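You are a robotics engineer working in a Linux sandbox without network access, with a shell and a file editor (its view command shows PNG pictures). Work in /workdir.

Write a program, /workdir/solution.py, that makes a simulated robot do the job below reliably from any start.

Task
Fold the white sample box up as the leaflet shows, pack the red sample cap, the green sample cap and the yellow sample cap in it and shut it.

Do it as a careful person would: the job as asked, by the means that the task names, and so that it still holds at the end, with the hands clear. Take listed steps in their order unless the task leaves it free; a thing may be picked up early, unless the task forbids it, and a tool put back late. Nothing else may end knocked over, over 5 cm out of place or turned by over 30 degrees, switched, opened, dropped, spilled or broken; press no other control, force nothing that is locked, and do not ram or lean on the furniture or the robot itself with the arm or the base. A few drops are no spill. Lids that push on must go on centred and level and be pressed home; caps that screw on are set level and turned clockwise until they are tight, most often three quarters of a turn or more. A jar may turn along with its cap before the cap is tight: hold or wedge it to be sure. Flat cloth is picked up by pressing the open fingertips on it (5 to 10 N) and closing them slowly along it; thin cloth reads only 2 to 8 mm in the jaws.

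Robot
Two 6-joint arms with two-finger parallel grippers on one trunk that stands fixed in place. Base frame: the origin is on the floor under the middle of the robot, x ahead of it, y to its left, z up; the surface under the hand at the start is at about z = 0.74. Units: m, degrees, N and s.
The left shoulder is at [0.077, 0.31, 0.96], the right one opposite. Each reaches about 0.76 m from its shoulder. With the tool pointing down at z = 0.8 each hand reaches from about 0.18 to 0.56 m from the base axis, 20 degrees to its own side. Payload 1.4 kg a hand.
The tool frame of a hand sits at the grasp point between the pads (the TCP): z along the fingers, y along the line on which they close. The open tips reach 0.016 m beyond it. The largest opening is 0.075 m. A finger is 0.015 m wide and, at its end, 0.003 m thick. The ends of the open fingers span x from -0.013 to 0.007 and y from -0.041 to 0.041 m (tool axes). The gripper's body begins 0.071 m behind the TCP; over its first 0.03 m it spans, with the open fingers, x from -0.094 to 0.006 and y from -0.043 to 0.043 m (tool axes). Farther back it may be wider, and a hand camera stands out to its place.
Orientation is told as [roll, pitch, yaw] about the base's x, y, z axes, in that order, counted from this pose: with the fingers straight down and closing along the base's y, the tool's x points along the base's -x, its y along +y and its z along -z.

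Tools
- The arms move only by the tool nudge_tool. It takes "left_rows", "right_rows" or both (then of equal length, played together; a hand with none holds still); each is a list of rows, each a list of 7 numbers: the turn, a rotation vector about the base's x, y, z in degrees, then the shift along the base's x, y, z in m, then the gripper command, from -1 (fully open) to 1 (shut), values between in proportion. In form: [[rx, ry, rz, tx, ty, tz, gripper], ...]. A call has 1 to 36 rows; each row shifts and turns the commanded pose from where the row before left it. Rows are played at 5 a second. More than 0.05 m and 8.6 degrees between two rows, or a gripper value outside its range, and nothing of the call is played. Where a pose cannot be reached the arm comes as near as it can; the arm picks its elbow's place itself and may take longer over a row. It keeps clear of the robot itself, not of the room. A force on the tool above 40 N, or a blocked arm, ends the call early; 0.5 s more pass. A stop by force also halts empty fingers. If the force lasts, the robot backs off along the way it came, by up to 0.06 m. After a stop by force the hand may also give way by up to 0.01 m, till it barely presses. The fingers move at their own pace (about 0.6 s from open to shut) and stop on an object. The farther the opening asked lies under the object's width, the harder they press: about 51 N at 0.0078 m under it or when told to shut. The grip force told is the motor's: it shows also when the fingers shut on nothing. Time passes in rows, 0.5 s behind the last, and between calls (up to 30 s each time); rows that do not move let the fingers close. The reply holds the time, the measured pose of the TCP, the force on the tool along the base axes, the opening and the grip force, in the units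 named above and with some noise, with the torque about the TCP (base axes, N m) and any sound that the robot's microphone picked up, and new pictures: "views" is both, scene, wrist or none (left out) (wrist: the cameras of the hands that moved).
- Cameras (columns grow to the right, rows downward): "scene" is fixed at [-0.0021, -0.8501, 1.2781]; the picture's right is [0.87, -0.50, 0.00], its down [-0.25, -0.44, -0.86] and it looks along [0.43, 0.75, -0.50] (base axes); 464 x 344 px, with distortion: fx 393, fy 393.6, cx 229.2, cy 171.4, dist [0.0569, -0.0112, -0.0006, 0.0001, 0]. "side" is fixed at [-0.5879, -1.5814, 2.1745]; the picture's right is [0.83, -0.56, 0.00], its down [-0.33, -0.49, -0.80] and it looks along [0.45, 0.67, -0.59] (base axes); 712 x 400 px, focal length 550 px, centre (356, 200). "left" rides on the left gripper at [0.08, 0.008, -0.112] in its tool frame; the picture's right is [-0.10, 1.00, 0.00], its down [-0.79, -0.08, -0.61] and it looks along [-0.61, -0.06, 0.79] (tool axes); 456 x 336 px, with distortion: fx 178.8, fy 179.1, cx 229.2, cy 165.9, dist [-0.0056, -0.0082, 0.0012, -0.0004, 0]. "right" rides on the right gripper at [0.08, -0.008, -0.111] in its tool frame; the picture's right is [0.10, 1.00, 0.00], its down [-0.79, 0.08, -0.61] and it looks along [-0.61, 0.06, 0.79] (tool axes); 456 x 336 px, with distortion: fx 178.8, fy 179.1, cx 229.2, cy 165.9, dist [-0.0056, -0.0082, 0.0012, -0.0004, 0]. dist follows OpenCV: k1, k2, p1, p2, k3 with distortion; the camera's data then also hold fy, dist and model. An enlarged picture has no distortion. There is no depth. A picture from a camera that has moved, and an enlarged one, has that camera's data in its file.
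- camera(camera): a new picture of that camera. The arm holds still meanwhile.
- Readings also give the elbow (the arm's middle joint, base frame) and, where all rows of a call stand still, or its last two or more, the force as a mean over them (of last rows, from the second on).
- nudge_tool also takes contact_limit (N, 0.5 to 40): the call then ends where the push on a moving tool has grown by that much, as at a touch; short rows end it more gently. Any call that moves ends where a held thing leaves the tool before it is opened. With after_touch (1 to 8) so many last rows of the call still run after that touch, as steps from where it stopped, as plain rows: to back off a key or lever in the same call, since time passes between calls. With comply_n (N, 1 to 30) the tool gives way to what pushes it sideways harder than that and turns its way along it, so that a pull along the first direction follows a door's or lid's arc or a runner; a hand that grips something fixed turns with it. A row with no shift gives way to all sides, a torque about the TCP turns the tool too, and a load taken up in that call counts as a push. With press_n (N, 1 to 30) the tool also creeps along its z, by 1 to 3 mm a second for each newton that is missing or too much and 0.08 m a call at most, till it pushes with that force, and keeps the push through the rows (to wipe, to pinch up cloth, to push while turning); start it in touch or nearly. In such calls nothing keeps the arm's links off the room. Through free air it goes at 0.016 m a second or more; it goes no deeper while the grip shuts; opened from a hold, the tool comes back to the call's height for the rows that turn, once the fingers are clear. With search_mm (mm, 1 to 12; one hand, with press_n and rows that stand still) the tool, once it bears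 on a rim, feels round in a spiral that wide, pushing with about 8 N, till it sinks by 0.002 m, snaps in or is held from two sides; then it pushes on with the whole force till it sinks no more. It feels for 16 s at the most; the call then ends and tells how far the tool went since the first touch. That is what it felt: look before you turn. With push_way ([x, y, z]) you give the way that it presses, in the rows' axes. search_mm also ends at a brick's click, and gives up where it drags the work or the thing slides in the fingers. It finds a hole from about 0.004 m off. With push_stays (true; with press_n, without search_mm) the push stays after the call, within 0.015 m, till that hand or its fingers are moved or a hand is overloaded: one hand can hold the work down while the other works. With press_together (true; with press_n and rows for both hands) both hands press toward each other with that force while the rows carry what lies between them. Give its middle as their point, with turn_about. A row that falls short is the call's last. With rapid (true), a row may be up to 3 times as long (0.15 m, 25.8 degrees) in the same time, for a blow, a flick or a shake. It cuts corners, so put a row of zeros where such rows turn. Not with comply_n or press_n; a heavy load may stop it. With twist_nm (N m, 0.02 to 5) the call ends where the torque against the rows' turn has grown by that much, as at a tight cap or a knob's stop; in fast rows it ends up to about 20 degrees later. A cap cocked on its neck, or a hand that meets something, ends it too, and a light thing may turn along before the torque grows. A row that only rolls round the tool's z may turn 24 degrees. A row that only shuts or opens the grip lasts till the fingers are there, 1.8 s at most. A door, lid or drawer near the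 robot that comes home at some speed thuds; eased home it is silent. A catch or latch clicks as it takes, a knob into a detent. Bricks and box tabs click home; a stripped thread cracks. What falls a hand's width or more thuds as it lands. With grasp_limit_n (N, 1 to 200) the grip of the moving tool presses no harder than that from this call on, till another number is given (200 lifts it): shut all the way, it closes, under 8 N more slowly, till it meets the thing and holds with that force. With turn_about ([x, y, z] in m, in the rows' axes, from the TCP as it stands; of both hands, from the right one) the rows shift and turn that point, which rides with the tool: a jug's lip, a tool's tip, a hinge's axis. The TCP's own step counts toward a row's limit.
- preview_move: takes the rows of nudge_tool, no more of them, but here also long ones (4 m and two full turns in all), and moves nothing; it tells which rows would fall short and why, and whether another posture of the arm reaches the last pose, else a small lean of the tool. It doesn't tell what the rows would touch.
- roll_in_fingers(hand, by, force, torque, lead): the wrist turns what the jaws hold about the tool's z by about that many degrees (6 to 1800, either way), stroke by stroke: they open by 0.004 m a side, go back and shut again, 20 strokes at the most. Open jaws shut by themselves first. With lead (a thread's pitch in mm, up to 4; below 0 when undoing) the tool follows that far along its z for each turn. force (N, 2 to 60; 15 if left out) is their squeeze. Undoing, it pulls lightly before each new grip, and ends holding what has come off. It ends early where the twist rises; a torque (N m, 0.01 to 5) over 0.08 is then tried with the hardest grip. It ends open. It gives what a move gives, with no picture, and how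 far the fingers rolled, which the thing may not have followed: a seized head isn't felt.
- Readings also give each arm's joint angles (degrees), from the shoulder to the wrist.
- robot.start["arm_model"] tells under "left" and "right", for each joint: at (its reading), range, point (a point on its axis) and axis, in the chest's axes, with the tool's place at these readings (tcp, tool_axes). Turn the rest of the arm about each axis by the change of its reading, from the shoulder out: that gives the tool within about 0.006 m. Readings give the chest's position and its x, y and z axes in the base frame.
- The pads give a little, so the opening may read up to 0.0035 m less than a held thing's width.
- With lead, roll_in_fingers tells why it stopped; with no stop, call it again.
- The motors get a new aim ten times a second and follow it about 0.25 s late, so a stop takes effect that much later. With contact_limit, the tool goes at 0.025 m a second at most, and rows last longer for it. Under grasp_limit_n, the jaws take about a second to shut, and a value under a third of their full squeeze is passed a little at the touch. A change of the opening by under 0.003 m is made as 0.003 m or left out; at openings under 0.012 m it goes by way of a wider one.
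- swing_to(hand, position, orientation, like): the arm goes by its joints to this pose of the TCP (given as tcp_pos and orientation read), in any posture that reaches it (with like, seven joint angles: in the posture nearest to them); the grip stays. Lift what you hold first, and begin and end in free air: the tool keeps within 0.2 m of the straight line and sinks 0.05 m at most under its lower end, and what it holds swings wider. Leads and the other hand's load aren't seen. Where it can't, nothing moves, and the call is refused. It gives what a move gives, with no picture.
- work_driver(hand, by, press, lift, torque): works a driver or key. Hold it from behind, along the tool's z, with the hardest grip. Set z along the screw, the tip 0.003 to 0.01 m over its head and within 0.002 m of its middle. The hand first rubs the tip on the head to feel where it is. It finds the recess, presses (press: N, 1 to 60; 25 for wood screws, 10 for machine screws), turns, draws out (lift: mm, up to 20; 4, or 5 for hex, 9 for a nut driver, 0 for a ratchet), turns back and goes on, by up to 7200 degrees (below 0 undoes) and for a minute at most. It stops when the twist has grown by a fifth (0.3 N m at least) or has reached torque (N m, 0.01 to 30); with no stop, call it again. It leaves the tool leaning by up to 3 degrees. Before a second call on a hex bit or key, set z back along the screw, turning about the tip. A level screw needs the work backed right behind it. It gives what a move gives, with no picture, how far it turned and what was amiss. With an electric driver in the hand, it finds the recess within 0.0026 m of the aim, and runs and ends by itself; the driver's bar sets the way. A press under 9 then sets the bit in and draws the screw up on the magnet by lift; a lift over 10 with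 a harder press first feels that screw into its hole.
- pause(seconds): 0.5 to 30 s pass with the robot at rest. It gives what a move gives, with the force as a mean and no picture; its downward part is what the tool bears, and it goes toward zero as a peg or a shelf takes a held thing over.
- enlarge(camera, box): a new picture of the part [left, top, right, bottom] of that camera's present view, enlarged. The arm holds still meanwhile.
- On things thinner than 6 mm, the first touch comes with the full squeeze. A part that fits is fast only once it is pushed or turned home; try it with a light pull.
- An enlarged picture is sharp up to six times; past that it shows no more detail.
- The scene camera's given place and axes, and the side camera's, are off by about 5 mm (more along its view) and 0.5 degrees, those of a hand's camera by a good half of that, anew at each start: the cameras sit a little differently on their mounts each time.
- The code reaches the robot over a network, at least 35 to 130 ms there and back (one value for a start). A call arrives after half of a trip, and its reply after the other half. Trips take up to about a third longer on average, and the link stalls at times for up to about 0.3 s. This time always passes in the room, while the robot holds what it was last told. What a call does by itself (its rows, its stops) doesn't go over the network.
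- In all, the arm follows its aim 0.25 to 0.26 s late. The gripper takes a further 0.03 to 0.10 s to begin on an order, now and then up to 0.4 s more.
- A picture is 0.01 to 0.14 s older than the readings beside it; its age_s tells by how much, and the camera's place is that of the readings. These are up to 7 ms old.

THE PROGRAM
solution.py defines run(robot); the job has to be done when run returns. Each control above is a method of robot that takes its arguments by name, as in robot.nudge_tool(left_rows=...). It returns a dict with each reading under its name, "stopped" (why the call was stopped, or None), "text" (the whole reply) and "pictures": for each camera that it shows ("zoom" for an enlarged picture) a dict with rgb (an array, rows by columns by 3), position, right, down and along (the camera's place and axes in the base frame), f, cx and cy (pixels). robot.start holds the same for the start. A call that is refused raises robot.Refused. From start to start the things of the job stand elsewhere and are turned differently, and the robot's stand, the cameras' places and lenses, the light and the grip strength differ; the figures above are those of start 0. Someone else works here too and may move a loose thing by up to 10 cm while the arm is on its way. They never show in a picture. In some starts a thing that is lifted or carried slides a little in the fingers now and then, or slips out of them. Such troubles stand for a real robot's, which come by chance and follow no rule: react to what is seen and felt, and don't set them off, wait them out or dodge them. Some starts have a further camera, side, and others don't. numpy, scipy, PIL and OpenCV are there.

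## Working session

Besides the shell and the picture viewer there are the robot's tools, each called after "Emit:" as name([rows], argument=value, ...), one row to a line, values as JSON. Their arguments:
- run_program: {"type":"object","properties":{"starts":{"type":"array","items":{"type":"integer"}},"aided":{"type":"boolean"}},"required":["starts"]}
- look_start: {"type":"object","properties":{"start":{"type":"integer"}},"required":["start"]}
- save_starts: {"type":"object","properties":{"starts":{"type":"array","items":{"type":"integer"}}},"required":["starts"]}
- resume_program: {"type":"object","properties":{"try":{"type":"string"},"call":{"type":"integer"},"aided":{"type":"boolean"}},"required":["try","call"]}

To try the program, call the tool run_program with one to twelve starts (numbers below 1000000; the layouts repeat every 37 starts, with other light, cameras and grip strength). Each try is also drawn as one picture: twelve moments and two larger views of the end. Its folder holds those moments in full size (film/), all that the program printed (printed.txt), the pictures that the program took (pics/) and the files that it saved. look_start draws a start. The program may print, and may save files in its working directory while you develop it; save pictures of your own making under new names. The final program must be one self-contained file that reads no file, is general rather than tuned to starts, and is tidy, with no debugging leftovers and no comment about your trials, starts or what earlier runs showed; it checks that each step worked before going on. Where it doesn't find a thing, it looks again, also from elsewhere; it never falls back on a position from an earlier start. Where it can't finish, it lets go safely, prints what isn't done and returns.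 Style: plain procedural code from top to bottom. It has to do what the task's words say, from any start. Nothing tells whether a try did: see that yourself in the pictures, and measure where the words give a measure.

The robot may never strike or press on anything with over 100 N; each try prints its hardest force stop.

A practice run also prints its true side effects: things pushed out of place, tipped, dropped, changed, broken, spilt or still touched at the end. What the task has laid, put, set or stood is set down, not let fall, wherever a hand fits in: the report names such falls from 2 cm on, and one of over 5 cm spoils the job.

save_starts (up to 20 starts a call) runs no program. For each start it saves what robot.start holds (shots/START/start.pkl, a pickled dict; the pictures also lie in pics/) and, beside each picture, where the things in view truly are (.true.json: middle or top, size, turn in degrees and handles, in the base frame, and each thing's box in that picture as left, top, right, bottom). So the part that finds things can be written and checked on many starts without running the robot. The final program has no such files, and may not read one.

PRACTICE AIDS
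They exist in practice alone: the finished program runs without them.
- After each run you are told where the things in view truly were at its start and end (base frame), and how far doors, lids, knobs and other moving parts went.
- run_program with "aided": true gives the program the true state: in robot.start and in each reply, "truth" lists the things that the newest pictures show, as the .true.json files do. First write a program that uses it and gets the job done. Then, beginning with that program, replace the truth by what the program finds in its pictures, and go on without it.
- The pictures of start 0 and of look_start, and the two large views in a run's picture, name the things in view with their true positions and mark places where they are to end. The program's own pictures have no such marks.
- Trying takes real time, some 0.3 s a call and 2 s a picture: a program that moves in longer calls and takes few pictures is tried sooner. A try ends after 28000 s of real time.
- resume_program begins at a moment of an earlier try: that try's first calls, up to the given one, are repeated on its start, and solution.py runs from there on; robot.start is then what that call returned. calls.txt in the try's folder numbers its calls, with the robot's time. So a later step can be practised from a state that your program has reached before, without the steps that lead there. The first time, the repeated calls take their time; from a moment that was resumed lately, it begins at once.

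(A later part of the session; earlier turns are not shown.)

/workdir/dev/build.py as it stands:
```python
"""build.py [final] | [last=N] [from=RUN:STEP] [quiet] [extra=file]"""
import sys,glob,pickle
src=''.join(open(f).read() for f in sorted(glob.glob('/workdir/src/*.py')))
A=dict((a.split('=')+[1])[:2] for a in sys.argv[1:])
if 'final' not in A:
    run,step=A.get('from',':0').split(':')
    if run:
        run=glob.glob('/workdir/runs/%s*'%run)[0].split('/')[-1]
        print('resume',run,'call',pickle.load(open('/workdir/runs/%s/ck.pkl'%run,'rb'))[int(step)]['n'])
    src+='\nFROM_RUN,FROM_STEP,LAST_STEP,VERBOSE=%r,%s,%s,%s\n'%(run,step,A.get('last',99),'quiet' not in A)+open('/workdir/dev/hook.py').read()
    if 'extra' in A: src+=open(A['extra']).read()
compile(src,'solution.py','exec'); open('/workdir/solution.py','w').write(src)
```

```bash
cd /workdir; sed -i 's/sorted(glob.glob(.\/workdir\/runs\/%s\*.%r))\[0\]/sorted(glob.glob("\/workdir\/runs\/%s"%(r.replace(".","_start") if "." in r else r+"*")))[0]/' dev/L.py
cat > dev/lg.sh <<'E'
#!/bin/bash
# lg.sh RUN[.START] from to [grep]: log lines between two call numbers
r=${1/./_start}; [[ $1 == *.* ]] || r="$r*"
awk -v a=$2 -v b=$3 '{ if (match($0,/#[0-9]+/)) n=substr($0,RSTART+1,RLENGTH-1)+0; if (n>=a && n<=b) print }' /workdir/runs/$r/log.txt | grep -E "${4:-.}" | sed -E 's/  */ /g; s/\. / /g; s/\.\]/]/g; s/\[ /[/g; s/-0([] ])/0\1/g; s/[a-z_]+\/([a-z_]+\/[a-z_]+\/[a-z_]+)/\1/; s/hand out of reach, approached as far as the a?//' | cut -c1-${W:-150}
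E
sed -i "s/run=glob.glob('\/workdir\/runs\/%s\*'%run)\[0\]/run=glob.glob('\/workdir\/runs\/'+(run.replace('.','_start') if '.' in run else run+'*'))[0]/" dev/build.py
dev/lg.sh 083.13 0 17; dev/lg.sh 083.13 60 96
```

```text
 #1 survey/overlook/travel l [129 -330 208] w75 F[0 0 0]
 #3 survey/overlook/travel r [129 79 205] w75 F[-1 -1 0]
 #5 survey/overlook/travel r [132 333 207] w75 F[2 0 0]
 #7 survey/overlook/travel l [130 -81 207] w75 F[1 0 0]
#0 SEE r survey/survey/find_box NO 26/0.09 box 400,0,180 (402,-93,143)
#0 SEE l survey/survey/find_box NO 37/0.16 box 400,0,180 (402,-93,143)
#2 SEE l survey/survey/find_box NO 71/0.54 box 400,0,180 (402,-93,143)
#4 SEE r survey/survey/find_box NO 14/0.06 box 400,0,180 (402,-93,143)
#6 SEE r survey/survey/find_box NO 30/0.12 box 400,0,180 (402,-93,143)
#8 SEE l survey/survey/find_box NO 42/0.15 box 400,0,180 (402,-93,143)
#0 SEE r survey/find_box/search ok 225/1.00 box 397,-86,136 (402,-93,143)
#0 SEE l survey/survey/find_box ok 148/0.99 box 391,-85,140 (402,-93,143)
#2 SEE l survey/survey/find_box ok 128/0.98 box 392,-86,141 (402,-93,143)
#4 SEE r survey/survey/find_box ok 203/0.93 box 394,-87,140 (402,-93,143)
#6 SEE r survey/survey/find_box NO 40/0.17 box 394,-87,140 (402,-93,143)
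#8 SEE l survey/survey/find_box ok 217/0.94 box 393,-90,142 (402,-93,143)
#8 CAPS red [253 247][258 242] green [483 188][485 190] yellow [388 146][389 146]
edge 170 right -570 [402 -175 180] [402 30 180] box 393,-90,142 (402,-93,143) {'red': [253.0, 247.0], 'green': [483.0, 188.0], 'yellow': [388.0, 146.0
==== step 1 call 8 the caps are out of the way
 #9 put_aside/move_cap/park/travel r [-89 299 201] w75 F[0 -1 1]
 #10 put_aside/move_cap/hover/see_cap/travel l [152 -186 79] w0 F[1 0 0]
#11 CAPS green [484 193][485 190] yellow [387 150][389 146]
 #12 put_aside/move_cap/settle l [152 -187 42] w75 F[0 -1 1]
 lag l [-0.9 0.7 -2.6] aim [151 -186 39]
 #13 put_aside/move_cap/settle l [153 -186 38] w75 F[0 0 0]
 lag l [-1.4 0.1 1.4] aim [151 -186 39]
 #14 clear_caps/put_aside/move_cap l [150 -187 7] w75 F[0 0 1]
 #15 clear_caps/put_aside/move_cap l [150 -187 6] w57 F[-1 1 2]
 #16 clear_caps/put_aside/move_cap l [151 -186 40] w57 F[1 1 0]
#17 STOP put_aside/move_cap/travel stopped in row 4 (left hand): the held thing left the tool; the commanded pose is now the 
 #17 put_aside/move_cap/travel l [160 -191 44] w36 F[-2 1 0]
#17 Trouble before the caps are out of the way: stopped in row 4 (left hand): the held thing left the tool; the commanded pose is now 
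 #60 go_to/drag l [0 -184 88] w0 F[0 0 0] r [-98 182 89] w0 F[2 -1 0]
#61 SEE r go_to/drag/look ok 123/1.00 box 397,-172,176 (409,-166,176)
 #62 drag/hold/travel r [-100 181 71] w0 F[0 0 1]
#63 SEE r drag/hold/look ok 126/1.00 box 397,-173,175 (409,-166,176)
 #64 go_to/drag/hold r [-102 181 13] w0 F[0 0 0]
 #65 go_to/drag/hold r [-101 182 3] w0 F[1 -1 1]
 #66 go_to/drag/hold r [-101 181 1] w0 F[-1 1 6]
 #67 drag/hold/travel l [0 -179 76] w0 F[1 0 0]
#68 SEE l drag/hold/look ok 237/0.96 box 396,-169,175 (409,-166,176)
 #69 go_to/drag/hold l [0 -178 13] w0 F[2 -1 0] r [-103 183 2] w0 F[-2 0 6]
 #70 go_to/drag/hold l [1 -180 4] w0 F[-1 1 2] r [-104 183 2] w0 F[-2 1 6]
 #71 go_to/drag/hold l [1 -179 3] w0 F[-2 1 8]
 #72 go_to/drag l [-3 -180 3] w0 F[-3 0 8] r [-94 182 1] w0 F[3 -1 5]
 lag l [3 0.5 0.3] aim [0 -180 3]
 lag r [-5.7 -2.3 1.5] aim [-100 180 3]
 #73 go_to/drag l [-1 -180 3] w0 F[-2 -1 6] r [-99 182 2] w0 F[3 1 6]
 #74 go_to/drag l [-3 -181 3] w0 F[-1 0 9] r [-97 184 1] w0 F[3 0 5]
 #75 go_to/drag l [1 -182 4] w0 F[0 1 1] r [-103 183 7] w0 F[-3 1 -1]
 #76 go_to/drag l [2 -184 88] w0 F[0 0 0] r [-98 182 91] w0 F[-1 0 0]
#77 SEE r go_to/drag/look ok 126/1.00 box 402,-174,178 (414,-169,179)
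2@29 the card lies where it is folded x1: box 402,-174,178 (414,-169,179)
==== step 3 call 77 a side is up
 #78 fold_side/hold/travel l [-3 -53 75] w0 F[0 1 1]
#79 SEE l fold_side/hold/look ok 209/0.90 box 398,-174,178 (414,-169,179)
 #80 fold_side/hold l [1 -54 12] w0 F[1 -1 0]
 #81 fold_side/hold l [3 -57 4] w0 F[0 -1 2]
 #82 fold_side/hold l [4 -59 0] w0 F[1 -1 15]
 #83 fold_side/pass_behind l [4 -59 0] w0 F[1 -1 16] r [-44 115 100] w0 F[-1 -1 1]
 #84 fold_side/pass_behind l [4 -59 0] w0 F[-1 -2 17] r [41 113 99] w0 F[-2 0 0]
 #85 crease/pinch/travel r [105 50 70] w75 F[0 0 1]
#86 SEE r crease/pinch/look ok 130/0.99 box 398,-173,177 (414,-169,179)
 #87 crease/pinch/settle l [4 -58 0] w0 F[0 -1 15] r [103 51 12] w75 F[-1 0 0]
 lag r [2.9 -1.4 -0.5] aim [69 50 13]
 #88 crease/pinch/settle l [5 -58 0] w0 F[2 0 16] r [107 51 11] w75 F[0 0 0]
 lag r [-0.8 -0.6 0.8] aim [69 50 13]
 #89 fold_side/crease/pinch l [4 -58 -1] w0 F[0 0 15] r [109 51 3] w75 F[1 -1 3]
 #90 fold_side/crease/pinch l [5 -58 -1] w0 F[0 0 14] r [113 50 1] w75 F[-1 0 17]
 #91 fold_side/crease/pinch l [4 -58 -1] w0 F[0 -1 14] r [112 49 1] w62 F[0 0 18]
 #92 fold_side/crease/pinch l [4 -58 -1] w0 F[0 0 13] r [94 51 8] w37 F[1 1 18]
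 #93 fold_side/crease/pinch l [5 -58 -1] w0 F[1 -1 15] r [112 51 20] w74 F[-1 -1 8]
 #94 fold_side/crease/pinch l [5 -58 -1] w0 F[0 -1 14] r [163 54 71] w75 F[-2 0 0]
#95 SEE r crease/pinch/inspect/look NO 22/0.96 box 398,-173,177 (414,-169,179) rs=10?(0)
#95 SEE r crease/pinch/inspect/look NO 22/0.96 box 398,-173,177 (414,-169,179) rs=10?(0)
#95 Trouble before a side is up: the right camera does not see the box where it was
 #96 recover/back_off l [3 -56 4] w0 F[-2 1 0]
```

```bash
cd /workdir; ls; wc -l src/*.py; ls dev; ls runs 2>/dev/null | tail -5
```

```text
dev
pics
runs
shots
solution.py
src
start0
  181 src/a_base.py
  247 src/b_move.py
  447 src/c_see.py
  320 src/d_table.py
  276 src/e_fold.py
  146 src/f_lid.py
   87 src/z_run.py
 1704 total
L.py
base.py
body.pkl
build.py
chk.py
dry.py
e1.py
e10.py
e11.py
e12.py
e13.py
e14.py
e15.py
e2.py
e3.py
e4.py
e5.py
e6.py
e7.py
e8.py
e9.py
fit11.pkl
fit2.pkl
fit7.pkl
fitkp.py
geo.py
hook.py
kin.py
lay.py
lg.sh
lib.py
mont.py
offs.py
ops.py
ov.py
sub.py
t1.py
t2.py
t3.py
t4.py
t5.py
t6.py
t7.py
t8.py
top.npy
v0.py
v1.py
v2.py
v3.py
v4.py
v5.py
vis.py
x1.py
x2.py
082_start2
083_start0
083_start13
083_start14
083_start4
```

```bash
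cd /workdir; cat src/a_base.py src/b_move.py
```

```text
"""Fold the mailer box as its leaflet shows, pack the three sample caps and shut the lid.

Lengths are in mm, angles in degrees and forces in N. The box frame has its origin under the middle of the box's
floor, y toward the lid and z up. The hand cameras fit a hinged model of the card to each picture; that gives the
box's place, its fold angles and the errors of the arms' readings. The arms are soft, so a wanted force is made by
commanding the pose that the joints' springs need for it.
"""
import re
from collections import namedtuple
from types import SimpleNamespace

import cv2
import numpy as np
from numpy.linalg import inv, norm
from scipy.spatial.transform import Rotation

HANDS = ('left', 'right')
X, Y, Z = np.eye(3)
TIP = 16 * Z
TABLE_Z = 740
POINTING_DOWN = np.diag([-1., 1, -1])
JOINTS = [0, 1, 3, 4, 5, 6]
STIFFNESS = np.array([80, 80, 80, 10, 10, 10]) * 1000.
CAP_RADIUS, CAP_HEIGHT = 29, 26
COLOURS = ('red', 'green', 'yellow')

S = SimpleNamespace()


class Mishap(Exception):
    """A move went wrong; the step can be tried again."""


class Failed(Exception):
    """The job can't be finished."""


# ---------------------------------------------------------------- geometry

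def rot(v):
    return Rotation.from_rotvec(np.radians(np.asarray(v, float))).as_matrix()


def rotvec(R):
    return np.degrees(Rotation.from_matrix(R[:3, :3]).as_rotvec())


def frame(R=np.eye(3), p=(0, 0, 0)):
    T = np.eye(4)
    T[:3, :3], T[:3, 3] = R, p
    return T


def twist(x):
    return frame(rot(x[3:6]), x[:3])


def turn_about(point, v):
    R = rot(v)
    return frame(R, point - R @ point)


def flat_frame(x, y, yaw, z=TABLE_Z):
    return frame(rot(yaw * Z), (x, y, z))


def apply(T, P):
    return np.asarray(P, float) @ T[:3, :3].T + T[:3, 3]


def vec(x=0, y=0, z=0):
    return np.array([x, y, z], float)


def unit(v):
    return v / np.maximum(norm(v, axis=-1, keepdims=True), 1e-9)


def cos_sin(a):
    return np.cos(np.radians(a)), np.sin(np.radians(a))


def wrap(a):
    return (a + 180) % 360 - 180


def other(h):
    return 'left' if h == 'right' else 'right'


# ---------------------------------------------------------------- the arms and their errors

def read_pose(h):
    R = Rotation.from_euler('xyz', S.reading[h + '_orientation'], degrees=True).as_matrix()
    return frame(R @ POINTING_DOWN, np.array(S.reading[h + '_tcp_pos']) * 1000)


def read_joints(h):
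    return np.array(S.reading[h + '_joint angles'])[JOINTS]


def opening(h):
    return S.reading[h + '_gripper_width'] * 1000


def nearest_rotation(A):
    U, _, V = np.linalg.svd(A)
    return U @ V


def arm_model(start, h):
    m = start['arm_model'][h]
    chest = frame(nearest_rotation(np.array(start['chest axes']).T), np.array(start['chest position']) * 1000)
    tool = chest @ frame(nearest_rotation(np.array(m['tool_axes']).T), np.array(m['tcp']) * 1000)
    return SimpleNamespace(at=np.array(m['at'])[JOINTS], range=np.array(m['range'])[JOINTS], tool=tool,
                           points=apply(chest, np.array(m['point'])[JOINTS] * 1000),
                           axes=unit(np.array(m['axis'])[JOINTS] @ chest[:3, :3].T))


def forward(h, q):
    """The tool's pose, and a point and the axis of each joint."""
    m = S.arm[h]
    T, points, axes = np.eye(4), np.zeros((6, 3)), np.zeros((6, 3))
    for i, R in enumerate(rot(m.axes * (q - m.at)[:, None])):
        points[i], axes[i] = apply(T, m.points[i]), T[:3, :3] @ m.axes[i]
        T = T @ frame(R, m.points[i] - R @ m.points[i])
    return T @ m.tool, points, axes


def inverse(h, T):
    """Joint angles for a pose, and by how much they miss it."""
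    m = S.arm[h]
    d = T[:3, 3] - m.points[0]
    q = np.array([np.degrees(np.arctan2(d[1], d[0])) * m.axes[0, 2], 45, 85, 40, 90, 0])
    for _ in range(50):
        now, points, axes = forward(h, q)
        e = np.r_[T[:3, 3] - now[:3, 3], 200 * np.radians(rotvec(T @ inv(now)))]
        if norm(e) < 0.05:
            break
        J = np.c_[np.cross(axes, now[:3, 3] - points), 200 * axes].T
        dq = np.degrees(np.linalg.solve(J.T @ J + 10 * np.eye(6), J.T @ e))
        q = np.clip(q + dq * min(1, 20 / np.abs(dq).max()), *m.range.T)
    return q, norm(e)


# The estimate holds the box's x, y, yaw and z, and for each arm: joint offsets, joint scale errors, the error of
# its base, and what is left over at the hand in its present posture.
ARM_PART = {'left': slice(4, 28), 'right': slice(28, 52)}
ARM_SPREAD = np.array([1, 1, 1.5, 2, 2, 3] + [0.5] * 6 + [2.5, 2.5, 2.5, 0.4, 1, 0.3] + [1.2] * 3 + [0.4] * 3)


def box_frame(x=None):
    return flat_frame(*(S.estimate if x is None else x)[:4])


def true_pose(h, T, q, x=None):
    e = (S.estimate if x is None else x)[ARM_PART[h]]
    base = frame(p=S.arm[h].points[0])
    return (base @ twist(e[12:18]) @ inv(base) @ forward(h, q + e[:6] + e[6:12] * np.radians(q))[0]
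            @ inv(forward(h, q)[0]) @ T @ twist(e[18:]))


def hand_in_box(h):
    return inv(box_frame()) @ true_pose(h, read_pose(h), read_joints(h))


def where(h, at=TIP):
    return apply(hand_in_box(h), at)


def hand_parts(w):
    """Convex parts of a hand in its tool frame: the fingers, then the body."""
    tip = [(7, 0, 16), (-6, 0, 16), (7, 3, 16), (-6, 3, 16)]
    middle = [(7, 0, -12), (7, 8, -12), (-32, 0, -12), (-32, 8, -12)]
    root = [(7, 0, -64), (7, 29, -64), (-96, 0, -55), (-96, 12, -55)]
    fingers = [(np.array(p, float) + w / 2 * Y) * [1, s, 1] for p in (tip + middle, middle + root) for s in (1, -1)]
    return fingers + [np.array([(x, y, z) for x in (8, -96) for y in (-46, 46) for z in (-60, -150)], float)]


CAMERA_BODY = np.array([(x, y, z) for x in (68, 110) for y in (-24, 24) for z in (-102, -140)], float)

# ---------------------------------------------------------------- motion

# An aim puts the tool's point `at` on P with the orientation R (box frame), the jaws at w, pushing with F.
Aim = namedtuple('Aim', 'P R w F at', defaults=(0, vec(), TIP))


def pointing(camera, *leans):
    """Fingers down with the camera toward that azimuth of the box; then the body leans toward (x, y), pair by pair."""
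    R = rot((camera + 180) * Z) @ POINTING_DOWN
    for x, y in leans:
        R = rot((-y, x, 0)) @ R
    return R


def fingertip(R, toward, w):
    """The tip of the finger that lies toward the given direction."""
    return TIP + np.sign(R[:, 1] @ toward) * w / 2 * Y


def shifted(a, d):
    return a._replace(P=a.P + d, F=vec())


def wanted_pose(a):
    return box_frame() @ frame(a.R, a.P - a.R @ a.at)


def in_reach(h, a):
    q, miss = inverse(h, wanted_pose(a))
    return miss < 1 and q[2] > 32 and np.abs(q[:, None] - S.arm[h].range).min() > 4


def eased(h, a, also=(), most=30):
    """The aim's orientation, leant toward the shoulder as far as the reach asks."""
    d = unit((apply(inv(box_frame()), S.arm[h].points[0]) - a.P) * [1, 1, 0])
    for lean in np.arange(0, most + 1, 3):
        R = rot(lean * np.cross(Z, d)) @ a.R
        if all(in_reach(h, a._replace(P=P, R=R)) for P in (a.P, *also)):
            break
    return R


def springs(h, q, a):
    """The joints' deflection that makes an aim's force, and the share of it at which the arm isn't taken for blocked."""
    now, points, axes = forward(h, q)
    J = np.cross(axes, apply(now, a.at) - points)
    give = J @ box_frame()[:3, :3] @ a.F / STIFFNESS
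    return np.degrees(give), 68 / max(norm(give @ J) - 2.7 * norm(a.F), 68)


def command(h, a):
    """The pose to command for an aim, and the jaws' opening."""
    T = wanted_pose(a)
    q, _ = inverse(h, T)
    give, share = springs(h, q, a)
    T = forward(h, q + share * give)[0] @ inv(forward(h, q)[0]) @ T @ inv(true_pose(h, T, q)) @ T
    return frame(p=S.bias[h][:3]) @ turn_about(apply(T, a.at), S.bias[h][3:]) @ T, a.w


def call(name, **arguments):
    try:
        reply = getattr(S.robot, name)(**arguments)
    except S.robot.Refused as refusal:
        raise Mishap(str(refusal))
    if 'left_tcp_pos' in reply:
        S.reading = reply
    S.clicks += sum(str(v).count('click') for k, v in reply.items() if 'sound' in k or 'heard' in k)
    return reply


def part_way(A, B, t):
    return frame(rot(t * rotvec(B @ inv(A))) @ A[:3, :3], A[:3, 3] + t * (B - A)[:3, 3])


def steps_to(h, goals, step, turn):
    out, last = [], S.sent[h][0]
    for T, w in goals:
        n = max(1, int(np.ceil(max(norm((T - last)[:3, 3]) / step, norm(rotvec(T @ inv(last))) / turn) - 1e-6)))
        out += [(part_way(last, T, i / n), w) for i in range(1, n + 1)]
        last = T
    return out


def row_between(A, B, w):
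    return [float(v) for v in (*rotvec(B @ inv(A)), *(B - A)[:3, 3] / 1000, np.clip(1 - w / 37.5, -1, 1))]


def play(goals, step=20, turn=8, wait=0, **options):
    """Send commanded poses as rows, the hands in step. A row that falls short ends its call; the rest is sent anew."""
    paths = {h: steps_to(h, G, step, turn) for h, G in goals.items()}
    n = max(map(len, paths.values())) + wait
    paths = {h: path + path[-1:] * (n - len(path)) for h, path in paths.items()}
    for _ in range(n // 36 + 4):
        poses = {h: [S.sent[h]] + steps_to(h, path[:36], 49, 8.5)[:36] for h, path in paths.items()}
        count = max(map(len, poses.values())) - 1
        poses = {h: P + P[-1:] * (count + 1 - len(P)) for h, P in poses.items()}
        rows = {h + '_rows': [row_between(A, B, w) for (A, _), (B, w) in zip(P, P[1:])] for h, P in poses.items()}
        reply = call('nudge_tool', **rows, **options)
        short = {h: re.search(r'row (\d+):.*?short by ([\d.]+) m and ([\d.]+)', str(v)) for h in paths
                 for k, v in reply.items() if k.startswith(h + ' hand out of reach')}
        count = min([count] + [int(m[1]) for m in short.values() if m])
        for h, P in poses.items():
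            (A, _), (B, w) = P[count - 1:count + 1]
            if short.get(h):
                missed = (1000 * float(short[h][2]) + 3 * float(short[h][3])) / (
                    norm((B - A)[:3, 3]) + 3 * norm(rotvec(B @ inv(A))) + 0.1)
                B = part_way(B, A, min(missed, 1))
            S.sent[h] = read_pose(h) if reply.get('stopped') else B, w
        if reply.get('stopped'):
            raise Mishap(reply['stopped'])
        paths = {h: path[count:] for h, path in paths.items()}
        if not any(paths.values()):
            return
    raise Mishap('an arm cannot get to where it is wanted')


def take_stock(h):
    """In free air a hand stands where it was sent; if it doesn't, its command is taken from its reading."""
    T, (sent, w) = read_pose(h), S.sent[h]
    astray = norm((T - sent)[:3, 3]) > 9 or norm(rotvec(T @ inv(sent))) > 3
    if astray:
        S.sent[h] = T, w
    return astray


def move(h, *aims, steady=True, **options):
    """Move one hand through its aims. A hand that holds the box down answers the push, and the box follows it."""
    goals, o = {h: [command(h, a) for a in aims]}, other(h)
    if S.holding[o] and steady:
        goals[o] = [holding_command(o, -0.8 * aims[-1].F)]
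    play(goals, **options)
    if S.holding[o]:
        now = apply(box_frame(), where(o))
        S.estimate[:2] += (now - S.held_at)[:2]
        S.held_at = now


def learn(h, a, gain=1., most=60):
    """Take the hand's lag behind an aim into its later commands."""
    T, B = hand_in_box(h), box_frame()[:3, :3]
    e = a.P - apply(T, a.at)
    S.bias[h] = S.bias[h] + gain * np.r_[B @ e, B @ rotvec(a.R @ T[:3, :3].T)]
    S.bias[h][:3] *= min(1, most / max(norm(S.bias[h][:3]), 1e-6))
    S.bias[h][3:] = np.clip(S.bias[h][3:], -12, 12)
    return norm(e)


def forget(h):
    S.bias[h] = np.zeros(6)


def settle(h, a, times=2, step=15):
    for i in range(times):
        move(h, a, step=step, wait=1)
        miss = learn(h, a, 0.7 if i else 1)
        if miss > 25:
            raise Mishap('the %s hand is held up' % h)
        if miss < 1.5:
            break


def trace(h, aims, gain=0.7, most=40, step=15, limit=28, **options):
    for a in aims:
        move(h, a, step=step, turn=5, wait=1, **options)
        if learn(h, a, gain, most) > limit:
            raise Mishap('the %s hand is held up' % h)


def lowest(T):
    return apply(T, np.vstack(hand_parts(40) + [CAMERA_BODY]))[:, 2].min() - S.estimate[3]


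def travel(h, a, clear=75):
    """Go through free air by the joints, with the hand kept above everything on the table."""
    forget(h)
    start, (goal, w) = S.sent[h][0], command(h, a)
    q0, q1 = inverse(h, start)[0], inverse(h, goal)[0]
    n = int(max(np.abs(q1 - q0).max() / 7, norm((goal - start)[:3, 3]) / 35)) + 1
    path = [start]
    for t in np.arange(1, n) / n:
        path.append(frame(forward(h, q0 + t * (q1 - q0))[0][:3, :3], start[:3, 3] + t * (goal - start)[:3, 3]))
    path = [frame(p=max(0, clear - lowest(T)) * Z) @ T for T in path + [goal]]
    play({h: [(T, w) for T in path + [goal]]}, step=40, turn=8.4, wait=1)
    if take_stock(h):
        if norm((S.sent[h][0] - goal)[:3, 3]) > 40:
            raise Mishap('the %s hand is held up' % h)
        play({h: [(goal, w)]}, wait=1)


def from_table(P, R):
    """An aim given in the robot's base frame, with heights above the table."""
    B = inv(box_frame())
    return Aim(apply(B, P + S.estimate[3] * Z), B[:3, :3] @ R)


def park(h, clear=75):
    release(h)
    a = from_table(vec(280, 380 if h == 'left' else -380, 200), POINTING_DOWN)
    if norm(where(h) - a.P) > 30:
        travel(h, a._replace(w=75), clear)


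def holding_command(h, side=vec()):
    q, _ = inverse(h, wanted_pose(S.holding[h]))
    for share in np.arange(1, 0.3, -0.05):
        a = S.holding[h]._replace(F=side * [1, 1, 0] + share * S.holding[h].F)
        if springs(h, q, a)[1] == 1:
            break
    return command(h, a)


def hold(h, P, R, force=18):
    """Press the card down on the table with the shut fingertips."""
    if S.holding[h] and norm(S.holding[h].P - P) < 1:
        return
    release(h)
    a = Aim(P, eased(h, Aim(P, R), [P + 70 * Z]), F=-force * Z)
    travel(h, shifted(a, 70 * Z))
    look(h)
    move(h, shifted(a, 8 * Z), step=25)
    move(h, a._replace(F=-2 * Z), step=4, wait=1)
    S.holding[h] = a
    play({h: [holding_command(h)]}, step=25, wait=1)
    S.held_at = apply(box_frame(), where(h))


def release(h):
    a, S.holding[h] = S.holding[h], None
    if a:
        move(h, shifted(a, 0), shifted(a, 85 * Z), step=25)


def back_off():
    """Stop pushing, let go, and lift both hands straight up."""
    S.holding = dict.fromkeys(HANDS)
    for h in HANDS:
        T, w = read_pose(h), opening(h)
        if w > 1 and S.reading[h + '_grasp_force'] > 3:
            w = min(75, w + 18)
        forget(h)
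        try:
            play({h: [(T, w)]}, step=30, wait=3, grasp_limit_n=200)
            play({h: [(frame(p=max(0, 90 - lowest(T)) * Z) @ T, w)]}, step=15, wait=1)
        except Mishap as trouble:
            print('While backing off:', trouble)
        take_stock(h)
```

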